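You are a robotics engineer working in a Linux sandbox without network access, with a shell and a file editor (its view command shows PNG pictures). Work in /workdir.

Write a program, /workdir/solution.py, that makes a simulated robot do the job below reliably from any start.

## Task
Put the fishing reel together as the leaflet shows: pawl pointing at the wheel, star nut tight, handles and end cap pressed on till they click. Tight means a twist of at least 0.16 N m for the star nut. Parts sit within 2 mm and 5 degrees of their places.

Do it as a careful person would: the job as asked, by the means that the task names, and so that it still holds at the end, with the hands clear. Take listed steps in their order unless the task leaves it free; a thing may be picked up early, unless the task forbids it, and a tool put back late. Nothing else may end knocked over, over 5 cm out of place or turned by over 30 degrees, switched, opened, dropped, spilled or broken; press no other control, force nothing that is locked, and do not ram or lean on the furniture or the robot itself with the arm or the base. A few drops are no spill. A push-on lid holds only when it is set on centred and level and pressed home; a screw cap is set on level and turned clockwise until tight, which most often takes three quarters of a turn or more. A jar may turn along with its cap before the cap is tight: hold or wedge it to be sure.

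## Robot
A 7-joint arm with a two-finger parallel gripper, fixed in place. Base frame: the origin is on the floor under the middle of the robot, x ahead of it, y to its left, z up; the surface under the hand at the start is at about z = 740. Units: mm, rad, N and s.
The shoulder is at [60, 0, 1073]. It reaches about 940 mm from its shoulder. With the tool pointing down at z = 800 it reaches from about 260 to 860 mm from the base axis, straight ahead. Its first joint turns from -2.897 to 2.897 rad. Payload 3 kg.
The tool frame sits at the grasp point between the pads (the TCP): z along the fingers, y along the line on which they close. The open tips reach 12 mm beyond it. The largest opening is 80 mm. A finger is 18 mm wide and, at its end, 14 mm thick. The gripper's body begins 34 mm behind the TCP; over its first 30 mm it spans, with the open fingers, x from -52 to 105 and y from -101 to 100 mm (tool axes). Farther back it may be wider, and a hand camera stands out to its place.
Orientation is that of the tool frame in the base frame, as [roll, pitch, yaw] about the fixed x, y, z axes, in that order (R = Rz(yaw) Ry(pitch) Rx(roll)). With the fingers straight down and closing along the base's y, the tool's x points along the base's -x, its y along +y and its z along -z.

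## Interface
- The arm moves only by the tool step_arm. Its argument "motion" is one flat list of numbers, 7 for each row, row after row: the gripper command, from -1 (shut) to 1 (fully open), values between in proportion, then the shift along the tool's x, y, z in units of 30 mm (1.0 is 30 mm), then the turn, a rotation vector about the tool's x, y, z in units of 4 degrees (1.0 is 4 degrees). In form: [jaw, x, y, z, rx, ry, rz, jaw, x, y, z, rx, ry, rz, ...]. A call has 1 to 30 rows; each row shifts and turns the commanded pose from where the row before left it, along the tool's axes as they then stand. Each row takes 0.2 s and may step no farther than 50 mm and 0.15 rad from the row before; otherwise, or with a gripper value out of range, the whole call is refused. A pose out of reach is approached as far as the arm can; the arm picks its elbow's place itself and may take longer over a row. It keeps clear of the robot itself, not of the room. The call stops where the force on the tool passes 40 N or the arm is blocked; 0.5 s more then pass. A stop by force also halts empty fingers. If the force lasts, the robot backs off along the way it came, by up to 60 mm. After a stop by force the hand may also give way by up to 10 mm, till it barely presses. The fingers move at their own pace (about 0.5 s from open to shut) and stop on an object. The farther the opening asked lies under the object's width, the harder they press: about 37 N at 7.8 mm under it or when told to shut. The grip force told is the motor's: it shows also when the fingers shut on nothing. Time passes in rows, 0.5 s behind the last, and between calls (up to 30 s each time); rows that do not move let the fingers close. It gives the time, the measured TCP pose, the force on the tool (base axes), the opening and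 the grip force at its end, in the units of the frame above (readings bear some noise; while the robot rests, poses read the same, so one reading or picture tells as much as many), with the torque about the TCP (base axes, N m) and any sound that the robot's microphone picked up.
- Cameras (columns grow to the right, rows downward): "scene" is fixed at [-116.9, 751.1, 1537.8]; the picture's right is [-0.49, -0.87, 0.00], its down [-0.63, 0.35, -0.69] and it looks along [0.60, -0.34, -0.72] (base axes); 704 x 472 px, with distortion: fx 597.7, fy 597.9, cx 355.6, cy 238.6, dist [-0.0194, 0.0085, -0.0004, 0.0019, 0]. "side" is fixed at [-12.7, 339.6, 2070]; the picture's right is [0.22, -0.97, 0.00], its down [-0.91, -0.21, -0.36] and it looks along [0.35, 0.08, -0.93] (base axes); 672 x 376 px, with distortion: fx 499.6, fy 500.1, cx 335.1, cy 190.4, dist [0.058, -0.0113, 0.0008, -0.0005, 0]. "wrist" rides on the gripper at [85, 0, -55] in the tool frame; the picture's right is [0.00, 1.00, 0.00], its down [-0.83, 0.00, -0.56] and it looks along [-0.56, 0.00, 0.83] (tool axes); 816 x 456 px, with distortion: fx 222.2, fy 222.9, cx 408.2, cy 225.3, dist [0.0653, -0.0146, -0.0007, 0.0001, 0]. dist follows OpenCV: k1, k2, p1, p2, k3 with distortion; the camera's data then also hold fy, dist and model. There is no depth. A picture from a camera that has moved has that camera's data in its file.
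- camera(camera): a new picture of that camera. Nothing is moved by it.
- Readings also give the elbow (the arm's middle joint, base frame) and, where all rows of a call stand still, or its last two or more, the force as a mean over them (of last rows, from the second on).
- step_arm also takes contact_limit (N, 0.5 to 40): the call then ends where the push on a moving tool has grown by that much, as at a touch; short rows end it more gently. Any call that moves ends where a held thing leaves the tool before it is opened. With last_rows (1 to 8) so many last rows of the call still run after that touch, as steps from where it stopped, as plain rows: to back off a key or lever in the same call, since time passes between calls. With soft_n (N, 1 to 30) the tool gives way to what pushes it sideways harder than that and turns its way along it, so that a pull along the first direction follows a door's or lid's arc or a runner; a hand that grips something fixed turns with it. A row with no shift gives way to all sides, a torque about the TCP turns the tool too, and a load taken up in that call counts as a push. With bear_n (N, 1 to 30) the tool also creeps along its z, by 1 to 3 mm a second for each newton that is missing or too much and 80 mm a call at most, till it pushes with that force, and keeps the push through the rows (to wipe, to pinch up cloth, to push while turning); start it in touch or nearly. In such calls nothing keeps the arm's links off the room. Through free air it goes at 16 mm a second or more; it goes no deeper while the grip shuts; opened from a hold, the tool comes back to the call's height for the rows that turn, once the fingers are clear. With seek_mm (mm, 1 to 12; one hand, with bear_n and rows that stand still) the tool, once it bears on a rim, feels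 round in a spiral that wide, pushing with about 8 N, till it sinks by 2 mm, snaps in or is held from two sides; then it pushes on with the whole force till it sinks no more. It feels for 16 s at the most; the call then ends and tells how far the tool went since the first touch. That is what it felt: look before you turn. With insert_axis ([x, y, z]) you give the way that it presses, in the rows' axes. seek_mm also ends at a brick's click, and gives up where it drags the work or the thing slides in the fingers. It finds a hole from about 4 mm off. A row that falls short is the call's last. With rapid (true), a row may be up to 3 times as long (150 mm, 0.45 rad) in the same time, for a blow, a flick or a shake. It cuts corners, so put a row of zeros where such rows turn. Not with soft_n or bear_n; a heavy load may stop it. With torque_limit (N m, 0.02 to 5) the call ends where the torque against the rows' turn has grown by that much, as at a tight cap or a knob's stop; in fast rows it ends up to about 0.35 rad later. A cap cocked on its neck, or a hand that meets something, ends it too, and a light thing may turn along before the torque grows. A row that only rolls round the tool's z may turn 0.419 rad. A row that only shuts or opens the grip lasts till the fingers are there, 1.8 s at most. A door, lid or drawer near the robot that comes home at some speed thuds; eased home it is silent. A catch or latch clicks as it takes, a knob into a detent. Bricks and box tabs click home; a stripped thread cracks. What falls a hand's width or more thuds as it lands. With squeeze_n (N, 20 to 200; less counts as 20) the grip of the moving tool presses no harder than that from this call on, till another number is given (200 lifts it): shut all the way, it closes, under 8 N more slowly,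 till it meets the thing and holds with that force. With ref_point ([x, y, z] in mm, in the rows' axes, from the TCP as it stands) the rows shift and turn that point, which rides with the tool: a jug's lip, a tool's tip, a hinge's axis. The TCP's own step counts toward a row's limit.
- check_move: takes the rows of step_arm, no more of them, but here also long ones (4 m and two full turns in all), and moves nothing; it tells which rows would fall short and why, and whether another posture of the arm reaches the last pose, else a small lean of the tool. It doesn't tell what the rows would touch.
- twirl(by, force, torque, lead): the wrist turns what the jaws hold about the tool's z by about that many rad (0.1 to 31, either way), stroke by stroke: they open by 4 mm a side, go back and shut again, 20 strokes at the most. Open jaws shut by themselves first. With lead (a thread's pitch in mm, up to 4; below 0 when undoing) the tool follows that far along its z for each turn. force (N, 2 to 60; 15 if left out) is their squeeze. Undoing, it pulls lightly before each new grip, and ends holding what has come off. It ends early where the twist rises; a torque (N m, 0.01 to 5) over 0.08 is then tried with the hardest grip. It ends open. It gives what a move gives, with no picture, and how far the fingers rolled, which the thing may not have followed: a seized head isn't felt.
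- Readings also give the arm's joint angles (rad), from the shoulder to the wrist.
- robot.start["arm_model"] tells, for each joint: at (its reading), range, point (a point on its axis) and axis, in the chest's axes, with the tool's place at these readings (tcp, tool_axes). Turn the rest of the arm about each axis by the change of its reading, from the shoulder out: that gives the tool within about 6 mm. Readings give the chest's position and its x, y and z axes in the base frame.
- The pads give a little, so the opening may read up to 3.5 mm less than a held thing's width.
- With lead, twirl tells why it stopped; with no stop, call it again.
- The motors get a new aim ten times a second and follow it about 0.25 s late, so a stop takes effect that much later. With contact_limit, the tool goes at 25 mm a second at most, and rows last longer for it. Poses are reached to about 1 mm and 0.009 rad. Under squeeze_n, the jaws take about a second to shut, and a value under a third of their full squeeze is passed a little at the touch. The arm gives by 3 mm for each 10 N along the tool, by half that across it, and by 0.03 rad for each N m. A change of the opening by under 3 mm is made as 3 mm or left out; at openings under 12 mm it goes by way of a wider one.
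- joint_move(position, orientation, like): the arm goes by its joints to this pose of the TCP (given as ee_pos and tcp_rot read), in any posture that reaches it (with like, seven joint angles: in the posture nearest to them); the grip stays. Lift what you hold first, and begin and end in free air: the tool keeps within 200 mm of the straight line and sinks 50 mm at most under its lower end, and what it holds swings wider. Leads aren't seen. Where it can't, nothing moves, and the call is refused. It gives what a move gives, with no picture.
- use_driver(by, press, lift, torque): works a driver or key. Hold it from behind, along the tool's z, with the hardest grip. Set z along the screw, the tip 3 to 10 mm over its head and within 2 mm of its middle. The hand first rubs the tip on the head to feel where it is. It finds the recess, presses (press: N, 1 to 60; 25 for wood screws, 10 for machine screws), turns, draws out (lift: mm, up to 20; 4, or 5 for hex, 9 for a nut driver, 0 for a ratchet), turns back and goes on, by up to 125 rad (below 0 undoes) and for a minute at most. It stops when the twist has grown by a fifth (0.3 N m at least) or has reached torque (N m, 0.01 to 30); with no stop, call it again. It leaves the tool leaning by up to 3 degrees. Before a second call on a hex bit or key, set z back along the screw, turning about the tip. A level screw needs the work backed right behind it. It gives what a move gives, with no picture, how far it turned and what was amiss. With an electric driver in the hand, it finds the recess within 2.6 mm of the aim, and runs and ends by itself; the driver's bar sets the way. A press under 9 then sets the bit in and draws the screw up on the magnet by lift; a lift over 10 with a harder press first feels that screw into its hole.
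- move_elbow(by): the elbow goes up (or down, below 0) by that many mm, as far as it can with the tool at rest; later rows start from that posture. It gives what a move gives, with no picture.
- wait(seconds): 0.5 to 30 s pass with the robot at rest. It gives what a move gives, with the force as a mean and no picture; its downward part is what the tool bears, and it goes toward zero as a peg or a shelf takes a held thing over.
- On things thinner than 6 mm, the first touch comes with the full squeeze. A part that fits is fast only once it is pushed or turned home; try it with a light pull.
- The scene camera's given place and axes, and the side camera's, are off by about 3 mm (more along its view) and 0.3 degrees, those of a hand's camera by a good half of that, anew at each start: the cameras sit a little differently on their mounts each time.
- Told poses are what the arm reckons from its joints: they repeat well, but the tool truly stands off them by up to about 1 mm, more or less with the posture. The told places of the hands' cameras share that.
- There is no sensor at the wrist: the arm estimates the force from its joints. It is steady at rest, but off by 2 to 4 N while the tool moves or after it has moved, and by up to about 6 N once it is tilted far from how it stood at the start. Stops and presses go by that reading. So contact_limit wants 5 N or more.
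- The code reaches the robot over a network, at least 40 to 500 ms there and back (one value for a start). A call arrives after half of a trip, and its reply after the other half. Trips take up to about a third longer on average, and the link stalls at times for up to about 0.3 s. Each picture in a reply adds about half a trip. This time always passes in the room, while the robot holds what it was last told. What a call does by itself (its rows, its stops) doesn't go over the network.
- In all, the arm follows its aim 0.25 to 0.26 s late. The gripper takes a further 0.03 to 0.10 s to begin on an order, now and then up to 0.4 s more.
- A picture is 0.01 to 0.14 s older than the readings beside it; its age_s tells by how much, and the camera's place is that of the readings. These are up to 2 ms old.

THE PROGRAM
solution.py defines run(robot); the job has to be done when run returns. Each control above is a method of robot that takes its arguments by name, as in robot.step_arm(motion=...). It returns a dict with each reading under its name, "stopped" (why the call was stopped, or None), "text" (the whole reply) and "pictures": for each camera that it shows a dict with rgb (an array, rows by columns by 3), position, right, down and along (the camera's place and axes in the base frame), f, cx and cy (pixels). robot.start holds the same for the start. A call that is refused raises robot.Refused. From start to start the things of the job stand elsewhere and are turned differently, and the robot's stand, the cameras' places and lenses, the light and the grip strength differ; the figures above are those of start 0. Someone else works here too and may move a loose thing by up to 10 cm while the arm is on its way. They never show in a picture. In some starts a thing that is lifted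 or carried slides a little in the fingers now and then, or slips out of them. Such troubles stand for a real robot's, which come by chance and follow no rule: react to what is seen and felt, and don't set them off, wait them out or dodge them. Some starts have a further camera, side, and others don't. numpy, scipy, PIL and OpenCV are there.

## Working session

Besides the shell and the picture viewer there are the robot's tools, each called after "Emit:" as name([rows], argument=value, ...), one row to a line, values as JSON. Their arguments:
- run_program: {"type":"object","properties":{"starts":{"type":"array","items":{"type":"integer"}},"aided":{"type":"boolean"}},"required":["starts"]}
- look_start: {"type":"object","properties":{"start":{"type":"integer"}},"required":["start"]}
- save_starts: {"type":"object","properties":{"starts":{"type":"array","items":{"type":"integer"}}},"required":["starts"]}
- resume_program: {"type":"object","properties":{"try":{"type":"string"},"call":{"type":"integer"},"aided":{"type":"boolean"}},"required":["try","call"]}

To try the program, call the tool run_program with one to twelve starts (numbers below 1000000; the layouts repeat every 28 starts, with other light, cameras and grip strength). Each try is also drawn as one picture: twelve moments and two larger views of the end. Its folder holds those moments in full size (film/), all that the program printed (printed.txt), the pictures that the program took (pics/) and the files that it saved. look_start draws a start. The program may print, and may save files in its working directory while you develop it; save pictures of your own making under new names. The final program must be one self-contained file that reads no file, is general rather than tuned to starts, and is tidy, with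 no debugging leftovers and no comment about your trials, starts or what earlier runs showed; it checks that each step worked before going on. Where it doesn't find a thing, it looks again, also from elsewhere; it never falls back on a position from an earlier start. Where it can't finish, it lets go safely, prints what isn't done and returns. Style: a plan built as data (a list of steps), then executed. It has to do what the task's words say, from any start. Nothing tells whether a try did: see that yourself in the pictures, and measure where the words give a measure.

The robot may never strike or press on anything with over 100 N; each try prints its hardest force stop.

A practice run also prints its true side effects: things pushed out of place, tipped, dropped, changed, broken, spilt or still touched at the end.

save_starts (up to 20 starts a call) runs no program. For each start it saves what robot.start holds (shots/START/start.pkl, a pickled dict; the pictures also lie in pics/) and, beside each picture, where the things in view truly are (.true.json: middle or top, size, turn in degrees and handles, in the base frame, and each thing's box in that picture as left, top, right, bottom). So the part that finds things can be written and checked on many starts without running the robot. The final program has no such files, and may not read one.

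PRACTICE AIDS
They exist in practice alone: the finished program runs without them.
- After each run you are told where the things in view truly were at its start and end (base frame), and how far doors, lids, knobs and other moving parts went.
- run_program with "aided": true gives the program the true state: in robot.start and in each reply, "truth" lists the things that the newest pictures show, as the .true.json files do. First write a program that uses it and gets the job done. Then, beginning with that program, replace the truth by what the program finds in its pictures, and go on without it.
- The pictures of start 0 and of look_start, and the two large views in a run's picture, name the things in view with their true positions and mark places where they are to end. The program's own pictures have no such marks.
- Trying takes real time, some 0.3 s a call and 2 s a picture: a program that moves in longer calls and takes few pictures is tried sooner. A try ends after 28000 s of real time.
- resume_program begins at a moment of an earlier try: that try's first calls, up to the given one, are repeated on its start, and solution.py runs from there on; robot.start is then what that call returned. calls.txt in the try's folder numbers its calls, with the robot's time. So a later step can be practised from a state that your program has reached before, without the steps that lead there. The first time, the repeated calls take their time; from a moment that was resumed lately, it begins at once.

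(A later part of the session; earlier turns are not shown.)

View /workdir/viz/a.png

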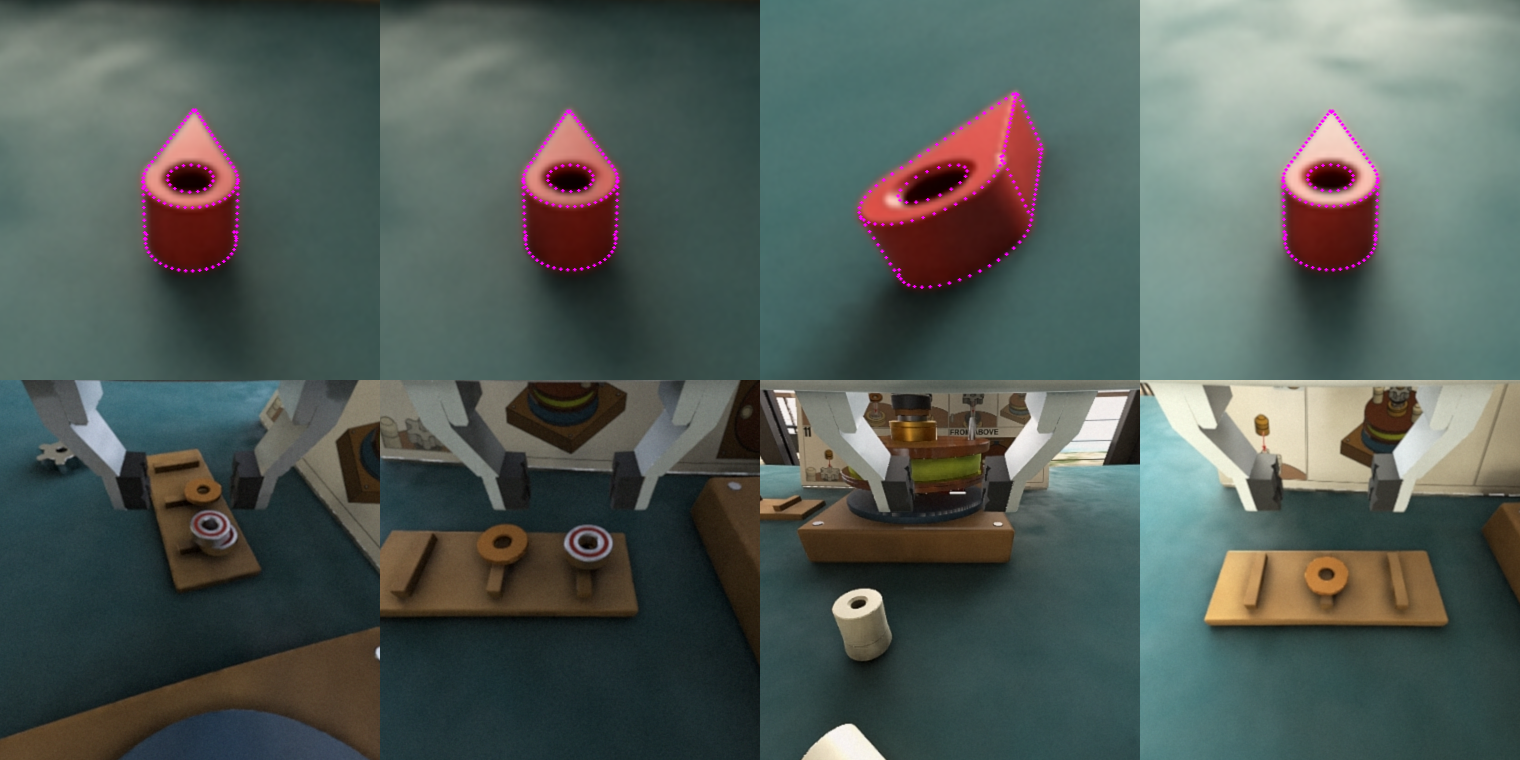

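```bash
cd /workdir && wc -l src/*.py && cat src/a_head.py src/b_models.py
```

```text
  194 src/a_head.py
  220 src/b_models.py
  218 src/c_vision.py
  146 src/d_arm.py
  255 src/e_bench.py
  192 src/f_moves.py
  446 src/g_job.py
 1671 total
"""Puts the fishing reel together as its leaflet shows.

Every thing has a small solid model. The models serve to find and measure the things in the
pictures of the hand's camera, and to keep the hand clear of them. Lengths are in mm, angles in
degrees. A thing's pose is a 4 x 4 matrix; a pose of the tool is [x, y, z, yaw, tilt].
"""
import functools
import itertools
from dataclasses import dataclass

import cv2
import numpy as np
from scipy.ndimage import maximum_filter
from scipy.spatial import ConvexHull
from scipy.spatial.transform import Rotation

UP = np.array([0.0, 0.0, 1.0])


class Setback(Exception):
    """An attempt went wrong; the step can be tried again."""


class Slip(Setback):
    def __init__(self, kind, place):
        super().__init__(f'the {kind.name} slipped out of the fingers')
        self.kind, self.place = kind, place


# ---------------------------------------------------------------- geometry

def frame(place=(0, 0, 0), yaw=0.0, pitch=0.0):
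    pose = np.eye(4)
    pose[:3, :3] = Rotation.from_euler('ZY', [yaw, pitch], degrees=True).as_matrix()
    pose[:3, 3] = place
    return pose


def tool_frame(pose):
    """Fingers down and the camera on the -x side at yaw 0; a tilt above 0 lowers the camera."""
    return frame(pose[:3], pose[3], -pose[4]) @ np.diag([-1.0, 1.0, -1.0, 1.0])


def apply(pose, points):
    return np.asarray(points, float) @ pose[:3, :3].T + pose[:3, 3]


def heading(vector):
    return np.degrees(np.arctan2(vector[1], vector[0]))


def towards_yaw(yaw):
    return np.array([np.cos(np.radians(yaw)), np.sin(np.radians(yaw)), 0.0])


def lean_of(pose):
    return np.degrees(np.arccos(np.clip(pose[2, 2], -1, 1)))


def wrap(angle, period=360.0):
    return (angle + period / 2) % period - period / 2


def unit(vectors):
    return vectors / (np.linalg.norm(vectors, axis=-1, keepdims=True) + 1e-9)


def circle(radius, count=20, at=(0, 0)):
    turn = np.arange(count) * 2 * np.pi / count
    return np.c_[np.cos(turn), np.sin(turn)] * radius + at


def rectangle(x0, x1, y0, y1):
    return np.array([[x0, y0], [x1, y0], [x1, y1], [x0, y1]], float)


def level(outline, z):
    return np.c_[outline, np.full(len(outline), float(z))]


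def lattice(x0, x1, y0, y1, step):
    xs, ys = (np.linspace(a, b, int(round((b - a) / step)) + 1) for a, b in ((x0, x1), (y0, y1)))
    return np.stack(np.meshgrid(xs, ys, indexing='ij'), -1)


class Shape:
    """Convex solids, the edges that show in a picture, and points of known colour."""

    def __init__(self, spacing=1.2):
        self.spacing = spacing
        self.solids, self.drums, self.paints = [], [], []
        self.points, self.tangents, self.skin = np.zeros((3, 0, 3))

    def line(self, start, end):
        start, end = np.asarray(start, float), np.asarray(end, float)
        count = max(1, int(round(np.linalg.norm(end - start) / self.spacing)))
        points = start + np.outer((np.arange(count) + 0.5) / count, end - start)
        self.points = np.r_[self.points, points]
        self.tangents = np.r_[self.tangents, np.tile(unit(end - start), (count, 1))]
        return self

    def loop(self, corners):
        for start, end in zip(corners, np.roll(corners, -1, 0)):
            self.line(start, end)
        return self

    def rings(self, z, *radii, at=(0, 0)):
        for radius in radii:
            spokes = level(circle(1, max(10, int(2 * np.pi * radius / self.spacing))), 0)
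            self.points = np.r_[self.points, spokes * radius + [*at, z]]
            self.tangents = np.r_[self.tangents, np.cross(UP, spokes)]
        return self

    def solid(self, corners):
        corners = np.asarray(corners, float)
        planes = np.unique(ConvexHull(corners).equations.round(4), axis=0)
        middle = corners.mean(0)
        self.solids.append((planes, middle, np.linalg.norm(corners - middle, axis=1).max()))
        low, high = corners.min(0), corners.max(0)
        grid = np.stack(np.meshgrid(*(np.linspace(a, b, int((b - a) / 10) + 2) for a, b in zip(low, high))), -1)
        grid = grid.reshape(-1, 3)
        depth = (grid @ planes[:, :3].T + planes[:, 3]).max(1)
        self.skin = np.r_[self.skin, corners, grid[(depth < 0.1) & (depth > -7)]]
        return self

    def block(self, outline, bottom, top):
        return self.solid(np.r_[level(outline, bottom), level(outline, top)])

    def drum(self, radius, bottom, top, at=(0, 0), top_radius=None, outlined=True):
        count, top_radius = 32 if radius > 40 else 16, top_radius or radius
        if outlined:
            self.drums.append((np.array([*at, bottom], float), radius, (top_radius - radius) / (top - bottom), top - bottom))
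        return self.solid(np.r_[level(circle(radius, count, at), bottom), level(circle(top_radius, count, at), top)])

    def paint(self, colour, inside, outside=()):
        """The colour shows at the points inside, and not at those outside."""
        self.paints.append((colour, np.asarray(inside, float), np.asarray(outside, float).reshape(-1, 2)))
        return self

    def edges(self, pose, eye):
        """Edge points and their directions in the room, with the outlines of the drums seen from eye."""
        points, tangents = [self.points], [self.tangents]
        local_eye = apply(np.linalg.inv(pose), eye)
        for foot, radius, flare, height in self.drums:
            towards = (local_eye - foot) * [1, 1, 0]
            cosine = (radius + flare * (local_eye - foot)[2]) / (np.linalg.norm(towards) + 1e-9)
            if abs(cosine) < 0.9:
                heights = np.arange(self.spacing / 2, height, self.spacing)
                for side in (-1, 1):
                    spoke = cosine * unit(towards) + side * np.sqrt(1 - cosine ** 2) * np.cross(UP, unit(towards))
                    points.append(foot + radius * spoke + np.outer(heights, UP + flare * spoke))
                    tangents.append(np.tile(unit(UP + flare * spoke), (len(heights), 1)))
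        return apply(pose, np.concatenate(points)), np.concatenate(tangents) @ pose[:3, :3].T

    def entry(self, pose, eye, points, shrink=0.4):
        """How far along each ray from eye (0) to a point (1) the shape begins; infinite where it is missed."""
        inverse = np.linalg.inv(pose)
        rays = (points - eye) @ inverse[:3, :3].T
        eye = apply(inverse, eye) + 0 * rays
        directions = unit(rays)
        first = np.full(len(rays), np.inf)
        for planes, middle, radius in self.solids:
            near = np.linalg.norm(np.cross(middle - eye, directions), axis=1) < radius
            rate = rays[near] @ planes[:, :3].T
            rate[np.abs(rate) < 1e-9] = 1e-9
            meet = -(eye[near] @ planes[:, :3].T + planes[:, 3] + shrink) / rate
            enter = np.where(rate < 0, meet, -np.inf).max(1, initial=0.0)
            leave = np.where(rate > 0, meet, np.inf).min(1, initial=np.inf)
            first[near] = np.minimum(first[near], np.where(enter < leave, enter, np.inf))
        return first

    def gap(self, pose, points, most=40.0):
        """The distance from the shape to the nearest of the points, a little short at its corners."""
        local = apply(np.linalg.inv(pose), points)
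        for planes, middle, radius in self.solids:
            near = local[((local - middle) ** 2).sum(1) < (radius + max(most, 0)) ** 2]
            if len(near):
                most = min(most, (near @ planes[:, :3].T + planes[:, 3]).max(1).min())
        return most


@dataclass(eq=False)
class Thing:
    shape: Shape
    pose: np.ndarray

    @property
    def place(self):
        return self.pose[:3, 3]

    @property
    def yaw(self):
        return heading(self.pose[:3, 0])


# ---------------------------------------------------------------- models

# Colours as (mean, spread) of [log red/green, log blue/green, log green], less the table's.
# Some have two means: matt and gleaming, or from afar and from close by.
BRASS = [(0.64, -0.86, 0.15), (0.42, -0.58, 0.85)], (0.15, 0.26, 0.60)
BLACK = (0.35, 0.00, -0.45), (0.12, 0.10, 0.40)
RED = (1.30, -0.12, -0.30), (0.30, 0.14, 0.50)
STEEL = (0.40, -0.04, 0.35), (0.11, 0.13, 0.60)
CREAM = (0.42, -0.11, 0.63), (0.11, 0.13, 0.42)
LEATHER = [(0.68, -0.60, 0.35), (0.77, -0.70, 0.27)], (0.10, 0.14, 0.40)
SEAL = [(0.85, -0.06, 0.05), (1.20, -0.20, -0.28)], (0.25, 0.12, 0.50)
VARNISH = (0.88, -0.42, -0.26), (0.20, 0.20, 0.40)
WOOD = (0.66, -0.44, 0.00), (0.12, 0.14, 0.55)
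BLUE = (0.14, 0.18, -0.12), (0.14, 0.07, 0.50)
TABLE = (0.00, 0.00, 0.00), (0.16, 0.10, 0.60)
PAPER = (0.42, -0.16, 0.20), (0.12, 0.14, 0.60)

TABLE_TOP = 740.0
RIDGES, RACK_TOP, RIDGE_TOP = (-50, 0, 50), 7.5, 15.0
SPINDLE_TOP = np.array([0.0, 0.0, 140.0])
PAWL_PIN = np.array([0.0, -41.7, 45.5])
HANDLE_PINS = {'left pin': np.array([54.2, 0.0, 46.5]), 'right pin': np.array([-54.2, 0.0, 46.5])}
CAMERA = np.array([85.0, 0.0, -55.0])


def disc_shape(radius, height, rings, colour, paint_radius, wall_shows=True):
    shape = Shape().drum(radius, 0, height, outlined=wall_shows).rings(height, radius, *rings)
    if wall_shows:
        shape.rings(0, radius)
    return shape.paint(colour, level(circle(paint_radius), height), np.r_[circle(radius + 7), circle(1, 5)])


def wheel_shape():
    shape = Shape().drum(18.5, 0, 9.8, outlined=False).rings(0.3, 19.1).rings(9.8, 18.5, 6)
    return shape.paint(BRASS, level(circle(12), 10), np.r_[circle(26), circle(1, 5)])


def pawl_shape():
    turn = np.radians(np.linspace(69.5, 290.5, 14))
    outline = np.r_[7.15 * np.c_[np.cos(turn), np.sin(turn)], [[20.4, 0]]]
    shape = Shape().drum(7.15, 0, 11.6).block(outline, 0, 11.6)
    shape.loop(level(outline, 11.6)).loop(level(outline, 0)).rings(11.6, 3.45).rings(0, 3.45).line((20.4, 0, 0), (20.4, 0, 11.6))
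    face = [(6, 0), (7, 2), (7, -2), (9, 0), (11, 0), (13, 0), (2, 5), (2, -5)]
    return shape.paint(RED, level(face, 11.6), circle(21, at=(5, 0)))


def nut_shape():
    shape, outline = Shape().drum(16.1, 0, 12.3, outlined=False).rings(12.3, 5.25), []
    lobe = [(15.4, -4.8), (22.4, -4), (23.9, -2), (23.9, 2), (22.4, 4), (15.4, 4.8), (13.9, 8)]
    for yaw in range(0, 360, 60):
        corners = apply(frame(yaw=yaw), level(lobe, 12.3))
        shape.block(corners[:6, :2], 0, 12.3)
        outline.extend(corners)
    face = np.r_[circle(10.5, 12), circle(19, 6)]
    return shape.loop(np.array(outline)).paint(STEEL, level(face, 12.3), np.r_[circle(31), circle(1, 5)])


def pin_shape(shape, at):
    """Adds one of the spool's pins."""
    return shape.drum(2.8, 28.7, 46, at).rings(46, 2.1, at=at).rings(28.7, 2.8, at=at)


def spool_shape():
    shape = Shape(2.5).drum(70.3, 0, 28.7, outlined=False).drum(20.9, 28.7, 42.9, outlined=False)
    shape.rings(28.7, 70.3).rings(42.9, 20.9, 14.45)
    shape.spacing = 1.2
    for pin in HANDLE_PINS.values():
        pin_shape(shape, pin[:2])
    return shape.paint(VARNISH, level(np.r_[circle(40), circle(63)], 28.7), circle(90))


def knob_shape(shape, at, foot):
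    """Adds a handle that stands upright."""
    for low, high, radius, top_radius in ((0, 19, 10.6, 10.6), (19, 27.3, 10.6, 11.9), (27.3, 31, 11.9, 8.2)):
        shape.drum(radius, foot + low, foot + high, at, top_radius)
    return shape.rings(foot, 10.4, 3.4, at=at).rings(foot + 27.3, 11.9, at=at).rings(foot + 31, 8.2, at=at)


def handle_shape():
    """The origin is at the mouth of the hole; z points to the head."""
    return knob_shape(Shape(), (0, 0), 0).paint(CREAM, [(0, y, z) for y in (-5, 0, 5) for z in (7, 13, 19, 25)], circle(27))


@functools.lru_cache(maxsize=None)
def marks_shape(*covered):
    """What shows the spool's turn: its pins, and the handles on those that are covered."""
    shape = Shape()
    for post, pin in HANDLE_PINS.items():
        knob_shape(shape, pin[:2], 30) if post in covered else pin_shape(shape, pin[:2])
    return shape


def cap_shape():
    shape = Shape().drum(8.85, 0, 13.4).drum(8.85, 13.4, 18, top_radius=5)
    shape.rings(0, 8.85).rings(13.4, 8.85).rings(18, 5)
    return shape.paint(BRASS, level(np.r_[circle(4, 6), circle(1.5, 3)], 15), np.r_[circle(15), circle(20)])


def base_shape():
    """The origin is on the table under the spindle; x points to the foot at the back."""
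    board = rectangle(-84.8, 100.1, -85.1, 85.1)
    shape = Shape(3).block(board, 0, 28).loop(level(board, 28)).drum(72, 28, 35, outlined=False).rings(35, 72)
    shape.rings(28, 72).block(rectangle(88, 93, -36, 36), 28, 46).block(rectangle(70, 90, -10, 10), 28, 35)
    shape.spacing = 1.2
    shape.drum(9, 35, 39.5, outlined=False).rings(39.5, 9).drum(4.75, 39.5, SPINDLE_TOP[2]).rings(SPINDLE_TOP[2], 4)
    shape.drum(2.5, 35, PAWL_PIN[2], PAWL_PIN[:2], outlined=False)
    for x in (-9.5, 9.5):
        guide = rectangle(x - 1.6, x + 1.6, -50.1, -33.2)
        shape.block(guide, 35, 38.4).loop(level(guide, 38.4))
    wood = [(x, y) for x in (-76, -60, 60, 76, 92) for y in (-62, 62, -78, 78)] + [(-79, 0), (0, 79), (0, -79)]
    beside = [(x, y) for x in (-70, 0, 90) for y in (-110, 110)]
    return shape.paint(BLUE, level(circle(58), 35)).paint(WOOD, level(wood, 28), beside)


def rack_shape():
    board = rectangle(-30, 30, -80, 80)
    shape = Shape(3).block(board, 0, RACK_TOP).loop(level(board, RACK_TOP))
    for y in RIDGES:
        shape.block(rectangle(-25, 25, y - 3.5, y + 3.5), RACK_TOP, RIDGE_TOP)
    wood = [(x, y) for x in (-22, 0, 22) for y in (-73, -25, 25, 73)]
    beside = [(x, y) for x in (-42, 42) for y in (-60, -20, 20, 60)] + [(0, -90), (0, 90)]
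    return shape.paint(WOOD, level(wood, RACK_TOP), beside)


def leaflet_shape():
    """The origin is the middle of the lower edge; the sheet leans back along x."""
    sheet = np.array([[0, -210, 3], [0, 210, 3], [112, 210, 265], [112, -210, 265]], float)
    shape = Shape(6).solid(np.r_[sheet, sheet + [8, 0, 0]]).block(rectangle(0, 190, -210, 210), 0, 4).loop(sheet)
    across = np.linspace(-200, 200, 21)
    before = [(-12, y) for y in across] + [(8, y) for y in (-245, -235, -225, 225, 235, 245)]
    return shape.paint(PAPER, [(x, y, 12) for x in (5, 12) for y in across], before)


@functools.lru_cache(maxsize=None)
def hand_shape(opening):
    """The gripper, its camera and the wrist, in the tool's axes."""
    shape = Shape()
    for side in (-1, 1):
        tip = [(x, y, z) for x in (-9, 9) for y in (0, 14) for z in (-6, 12)]
        shank = [(x, y, z) for x in (-10.5, 10.5) for y, z in ((8, -6), (15, -5), (26, -21), (26, -34), (11, -34))]
        for corners in (tip, shank):
            shape.solid((np.array(corners, float) + [0, opening / 2, 0]) * [1, side, 1])
    shape.solid(np.r_[level(rectangle(-22, 22, -101, 101), -34), level(rectangle(-32, 32, -102, 102), -62),
                      level(rectangle(-32, 32, -102, 102), -100)])
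    return shape


def body_shape():
    """What rides on the hand outside the camera's view."""
    shape = Shape().block(rectangle(-54, -28, -45, 45), -90, -38).drum(62, -265, -100, outlined=False)
    camera = [(x, y, z) for y in (-45, 45) for x, z in ((95, -49), (106, -60), (90, -95), (70, -64))]
    return shape.solid(camera).block(rectangle(30, 90, -30, 30), -125, -75)


def pad_shape(opening):
    """The edges of the two dark pads, on which the hand's camera is calibrated."""
    lines = np.array([[(8.8, 9.43, -4), (8.8, 9.43, 7.5)], [(-7, 8.42, -5.47), (7, 8.42, -5.47)],
                      [(8.8, 1, 9.5), (8.8, 8, 9.5)], [(8.8, 1.5, -5.47), (8.8, 7.5, -5.47)],
                      [(8.8, 14.39, -3.5), (8.8, 14.39, 7.5)]]) + [0, opening / 2, 0]
    shape = Shape(0.9)
    for start, end in np.r_[lines, lines * [1, -1, 1]]:
        shape.line(start, end)
    return shape


@dataclass(eq=False)
class Kind:
    """A sort of thing. period: the turn after which it looks the same, 0 if it is round.
    width: between the pads. hold: how high over its foot the grasp point belongs.
    tilts: the least, the best and the greatest tilt of the tool against its axis.
    can_lie: whether it can be taken from its side. flank: the bearing of the side on which it would lie.
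    grip_period: the turn from one way of gripping it to the next."""
    name: str
    shape: Shape
    period: float = 0.0
    height: float = 0.0
    width: float = 0.0
    hold: float = 13.0
    tilts: tuple = (-25, 0, 28)
    can_lie: bool = False
    flank: float = 0.0
    grip_period: float = 15.0

    def yaws(self, step):
        return np.arange(0, self.period or 1, step)

    def middle(self, thing):
        return apply(thing.pose, UP * self.height / 2)

    def is_on_edge(self, thing):
        return lean_of(thing.pose) > 60 and not self.can_lie

    def stances(self, step, fallen=False):
        """The poses in which it rests on a level surface at the origin, in groups that look alike."""
        on_side = frame((-self.height / 2, 0, self.width / 2 - 0.4), pitch=87.5) @ frame(yaw=-self.flank)
        lying = [[frame(yaw=yaw + half) @ on_side for yaw in np.arange(0, 180, step)] for half in (0, 180)]
        return [[frame(yaw=yaw) for yaw in self.yaws(step)]] + (lying if self.can_lie or fallen else [])

    def leanings(self):
        """The poses in which it is propped on an edge, with its rim on a level surface."""
        return [frame(UP * self.width / 2 * np.sin(np.radians(lean)), way, lean) @ frame(yaw=yaw)
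                for lean in range(10, 41, 5) for way in range(0, 360, 15) for yaw in self.yaws(15)]


BODY = body_shape()
BASE = Kind('reel base', base_shape(), 360)
RACK = Kind('rack', rack_shape(), 180)
LEAFLET = Kind('leaflet', leaflet_shape(), 360)
WHEEL = Kind('click wheel', wheel_shape(), 0, 10, 37)
PAWL = Kind('pawl', pawl_shape(), 360, 12, 14, 19.5, (24, 28, 30), flank=69.5, grip_period=360)
BEARING = Kind('bearing', disc_shape(13, 7.7, [10.7, 8.1, 5.5], SEAL, 9.4, False), 0, 8, 26, 14)
SPOOL = Kind('spool', spool_shape(), 180, 43, 42, 46, (-12, 0, 24))
WASHER = Kind('washer', disc_shape(14.9, 3.2, [5.55], LEATHER, 10.5, False), 0, 4, 30, 10)
COLLAR = Kind('collar', disc_shape(16.8, 8.7, [5.7], BLACK, 11.5), 0, 9, 34)
NUT = Kind('star nut', nut_shape(), 60, 13, 44, flank=30, grip_period=60)
HANDLE = Kind('handle', handle_shape(), 0, 31, 22, 22.5, (-10, 55, 62), can_lie=True)
CAP = Kind('end cap', cap_shape(), 0, 18, 18, 14.5, (-25, 0, 62), can_lie=True)
PARTS = (SPOOL, WHEEL, PAWL, BEARING, WASHER, COLLAR, NUT, HANDLE, CAP)
```

```bash
cd /workdir && cat src/c_vision.py
```

```text
# ---------------------------------------------------------------- pictures

NO_SHIFT = np.zeros((1, 3))
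LIKELY, SURE = 0.3, 0.45


class View:
    """A picture with its camera, and the things that are known to stand in its way."""

    def __init__(self, picture, screens=(), shift=(0, 0, 0), table_tone=(0, 0, 0)):
        self.axes = np.array([picture['right'], picture['down'], picture['along']], float)
        self.eye = np.array(picture['position'], float) + np.dot(shift, self.axes)
        self.focal = np.array([picture['f'], picture.get('fy', picture['f'])])
        self.middle = np.array([picture['cx'], picture['cy']])
        self.distortion = picture.get('dist', [0] * 5)
        self.screens = list(screens)
        image = cv2.GaussianBlur(np.asarray(picture['rgb'], np.float32), (0, 0), 0.6)
        self.size = np.array(image.shape[1::-1])
        across, down = (cv2.Scharr(image, cv2.CV_32F, *way) / 32 for way in ((1, 0), (0, 1)))
        self.slopes = np.dstack([(a * b).mean(2) for a, b in ((across, across), (across, down), (down, down))])
        self.light = cv2.GaussianBlur(image.mean(2), (0, 0), 2.5) + 40
        red, green, blue = np.moveaxis(np.log(image + 8), 2, 0)
        self.tones = np.dstack([red - green, blue - green, green])
        self.table_tone = np.array(table_tone, float)

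    def project(self, points):
        local = (points - self.eye) @ self.axes.T
        depth = np.maximum(local[..., 2], 1e-3)
        x, y = np.clip(local[..., 0] / depth, -2, 2), np.clip(local[..., 1] / depth, -2, 2)
        k1, k2, p1, p2, k3 = self.distortion
        r2 = np.minimum(x * x + y * y, 5.0)
        scale = 1 + r2 * (k1 + r2 * (k2 + r2 * k3))
        bent = np.stack([x * scale + 2 * p1 * x * y + p2 * (r2 + 2 * x * x),
                         y * scale + p1 * (r2 + 2 * y * y) + 2 * p2 * x * y], -1)
        return bent * self.focal + self.middle

    def sees(self, points, screens=()):
        pixels = self.project(points)
        seen = ((pixels > 3) & (pixels < self.size - 4)).all(1) & ((points - self.eye) @ self.axes[2] > 10)
        for thing in (*self.screens, *screens):
            seen[seen] = thing.shape.entry(thing.pose, self.eye, points[seen]) >= 1
        return seen

    @staticmethod
    def sample(image, pixels):
        """Reads an image at a 2-D array of pixel positions."""
        return cv2.remap(image, pixels.astype(np.float32), None, cv2.INTER_LINEAR, borderMode=cv2.BORDER_REPLICATE)

    def find_table_tone(self):
        """The colour of the blue-green table top, to which all other colours are referred."""
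        tones = self.tones[::4, ::4].reshape(-1, 3)
        cloth = tones[(tones[:, 0] < -0.2) & (np.abs(tones[:, 1]) < 0.2)]
        return np.median(cloth if len(cloth) > 100 else tones, axis=0)

    def likeness(self, colour, points):
        """From 0 to 1: how like the colour the picture is at a 2-D array of points."""
        means, spread = colour
        tones = self.sample(self.tones, self.project(points)) - self.table_tone
        return np.exp(-0.5 * np.min([(((tones - mean) / spread) ** 2).sum(-1) for mean in np.atleast_2d(means)], axis=0))

    def contrast(self, pixels, normals):
        """The strength of edges across the normals, in grey values per pixel, and the same from 0 to 1."""
        xx, xy, yy = np.moveaxis(self.sample(self.slopes, pixels), -1, 0)
        nx, ny = normals[..., 0], normals[..., 1]
        power = np.maximum(xx * nx * nx + 2 * xy * nx * ny + yy * ny * ny, 0)
        strength = np.sqrt(power)
        aligned = power / (xx + yy + 1e-6)
        return strength, aligned ** 2 * strength / (strength + 0.03 * self.sample(self.light, pixels))

    def trace(self, thing, screens=()):
        """The thing's visible edge points: in the room, in the picture, their normals there, and px per mm."""
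        points, tangents = thing.shape.edges(thing.pose, self.eye)
        seen = self.sees(points, (thing, *screens))
        points, tangents = points[seen], tangents[seen]
        pixels = self.project(points)
        motion = np.stack([self.project(points + 0.1 * axis) - pixels for axis in np.eye(3)], -1) / 0.1
        along = unit(np.einsum('nij,nj->ni', motion, tangents))
        return points, pixels, np.c_[-along[:, 1], along[:, 0]], motion


def search(shape, poses, shifts, views, screens=()):
    """Tries every pose with every shift and gives the thing whose edges lie best in the views."""
    best_score, best_pose = -1.0, poses[0]
    for pose in poses:
        total, count = np.zeros(len(shifts)), 8.0
        for view in views:
            points, pixels, normals, motion = view.trace(Thing(shape, pose), screens)
            if len(points):
                total += view.contrast(pixels + np.einsum('nij,sj->sni', motion, shifts), normals)[1].sum(1)
                count += len(points)
        if total.max() / count > best_score:
            best_score, best_pose = total.max() / count, frame(shifts[total.argmax()]) @ pose
    return Thing(shape, best_pose)


def nearest_edges(view, pixels, normals, reach):
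    """For each point, how far along its normal the likeliest edge lies (px), and how clear that edge is."""
    steps = np.arange(-reach - 0.5, reach + 0.6, 0.25)
    strength, clearness = view.contrast(pixels[:, None] + steps[:, None] * normals[:, None], normals[:, None])
    strength = cv2.GaussianBlur(strength, (7, 1), 1.5)
    before, here, after = strength[:, :-2], strength[:, 1:-1], strength[:, 2:]
    merit = clearness[:, 1:-1] * ((here > before) & (here >= after))
    rows = np.arange(len(pixels))
    best = (merit * np.sqrt(here) * np.exp(-(steps[1:-1] / reach) ** 2)).argmax(1)
    a, b, c = before[rows, best], here[rows, best], after[rows, best]
    return steps[best + 1] + 0.125 * np.clip((c - a) / (2 * b - a - c + 1e-6), -1, 1), merit[rows, best]


def fit(thing, views, slack, screens=(), axes=np.eye(3), reaches=(3, 3, 2, 1.5, 1.25, 1.25)):
    """Moves the thing onto its edges in the views. slack tells how far it may be off along and about
    the axes. Gives the fitted thing and the share of its edges that were found."""
    scale = np.r_[slack[:3], np.radians(slack[3:])]
    state, pose, support = np.zeros(6), thing.pose, 0.0
    for reach in reaches:
        matrix, pull, found, count = np.eye(6), -state, 0.0, 8.0
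        for view in views:
            points, pixels, normals, motion = view.trace(Thing(thing.shape, pose), screens)
            if len(points):
                offsets, clearness = nearest_edges(view, pixels, normals, reach)
                rates = np.einsum('ni,nij->nj', normals, motion)
                rates = np.c_[rates @ axes, np.cross(points - pose[:3, 3], rates) @ axes] * scale
                weights = 3 * clearness ** 2 / (1 + (offsets / (0.35 * reach)) ** 2)
                matrix += rates.T @ (rates * weights[:, None])
                pull = pull + rates.T @ (weights * offsets)
                found += ((clearness > 0.35) & (np.abs(offsets) < 0.8)).sum()
                count += len(points)
        state = state + np.linalg.solve(matrix, pull)
        pose = thing.pose.copy()
        pose[:3, 3] += axes @ (state * scale)[:3]
        pose[:3, :3] = Rotation.from_rotvec(axes @ (state * scale)[3:]).as_matrix() @ pose[:3, :3]
        support = found / count
    return Thing(thing.shape, pose), support


def colour_match(thing, views, screens=()):
    """From 0 to 1: how well the thing's worst-matching colour agrees with the views."""
    matches = []
    for colour, points, _ in thing.shape.paints:
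        points = apply(thing.pose, points)
        seen = [(view, points[view.sees(points, screens)]) for view in views]
        values = [view.likeness(colour, spots[None])[0] for view, spots in seen if len(spots)]
        matches.append(np.concatenate(values).mean() if values else 0.0)
    return min(matches)


def ground_height(spots, things):
    """The height of whatever is uppermost at the spots."""
    floor = level(spots, TABLE_TOP)
    depth = np.ones(len(floor))
    for thing in things:
        near = np.linalg.norm(spots - thing.place[:2], axis=1) < np.linalg.norm(thing.shape.skin, axis=1).max()
        entry = thing.shape.entry(thing.pose, floor[near] + 300 * UP, floor[near], shrink=0)
        depth[near] = np.minimum(depth[near], entry)
    return TABLE_TOP + 300 * (1 - depth)


class Chart:
    """The table seen from above, put together from several views."""
    CELL = 2.5

    def __init__(self, views, middle, extent, supports=(), screens=()):
        self.views, self.screens = views, (*supports, *screens)
        self.grid = lattice(-extent, extent, -extent, extent, self.CELL) + middle[:2]
        spots, size = self.grid.reshape(-1, 2), self.grid.shape[:2]
        self.ground = maximum_filter(ground_height(spots, supports).reshape(size), 5)
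        coarse = np.dstack([self.grid, self.ground + 12])[::2, ::2]
        masks = [view.sees(coarse.reshape(-1, 3), self.screens).reshape(coarse.shape[:2]) for view in views]
        self.masks = [cv2.resize(mask.astype(np.float32), size[::-1]) for mask in masks]
        cloth = cv2.morphologyEx((self.likeness(TABLE, 0) > 0.4).astype(np.uint8), cv2.MORPH_OPEN, np.ones((9, 9)))
        hull = cv2.convexHull(cv2.findNonZero(cloth if cloth.any() else cloth + 1))
        self.on_table = cv2.fillConvexPoly(np.zeros(size, np.uint8), hull, 1)
        self.table_outline = self.grid[hull[:, 0, 1], hull[:, 0, 0]].astype(np.float32)

    def likeness(self, colour, height):
        points = np.dstack([self.grid, self.ground + height])
        total = sum(view.likeness(colour, points) * mask for view, mask in zip(self.views, self.masks))
        return (total / np.maximum(sum(self.masks), 1)).astype(np.float32)

    def response(self, image, inside, outside):
        """At every cell, the image's mean over the offsets inside less its mean over those outside."""
        reach = int(np.abs(np.r_[inside, outside]).max() / self.CELL) + 2
        kernel = np.zeros((2 * reach + 1,) * 2, np.float32)
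        for offsets, sign in ((inside, 1), (outside, -1)):
            np.add.at(kernel, tuple((offsets / self.CELL + reach).round().astype(int).T), sign / max(len(offsets), 1))
        return cv2.filter2D(image, -1, kernel, borderType=cv2.BORDER_CONSTANT)

    def peaks(self, kind, poses, count):
        """Where the kind's colours show best in one of these poses."""
        images = [self.likeness(colour, apply(poses[0], inside)[:, 2].mean()) for colour, inside, _ in kind.shape.paints]
        best, choice = np.zeros(self.ground.shape), np.zeros(self.ground.shape, int)
        for index, pose in enumerate(poses):
            turn = frame(yaw=heading(pose[:3, 1]) - 90)
            score = np.prod([np.maximum(self.response(image, apply(pose, inside)[:, :2], apply(turn, level(outside, 0))[:, :2]), 0)
                             for image, (_, inside, outside) in zip(images, kind.shape.paints)], axis=0) * self.on_table
            choice[score > best] = index
            best = np.maximum(best, score)
        best **= 1 / len(images)
        cells = np.argwhere((best == maximum_filter(best, 9)) & (best > 0.1))
        cells = sorted(map(tuple, cells), key=lambda cell: -best[cell])[:count]
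        return [(best[cell], frame((*self.grid[cell], self.ground[cell])), poses[choice[cell]]) for cell in cells]

    def find(self, kind, count=3, stances=None):
        """The likeliest sightings of a kind of thing, as (score, thing), best first."""
        found = []
        shifts = level(lattice(-7.5, 7.5, -7.5, 7.5, 1.5).reshape(-1, 2), 0)
        for poses in stances or kind.stances(6 if kind.period == 180 or kind is BASE else 15):
            for strength, spot, stance in self.peaks(kind, poses, count + 1):
                nearby = poses if kind in PARTS else [frame(yaw=turn) @ stance for turn in np.arange(-4.5, 5, 1.5)]
                thing = search(kind.shape, [spot @ pose for pose in nearby], shifts, self.views, self.screens)
                thing, support = fit(thing, self.views, (3, 3, kind in PARTS, 0, 0, 5), self.screens)
                found.append((np.sqrt(strength * support), thing))
        best = []
        for score, thing in sorted(found, key=lambda sighting: -sighting[0]):
            if all(np.linalg.norm(kind.middle(thing) - kind.middle(other)) > 18 for _, other in best):
                best.append((score, thing))
        return best[:count]
```

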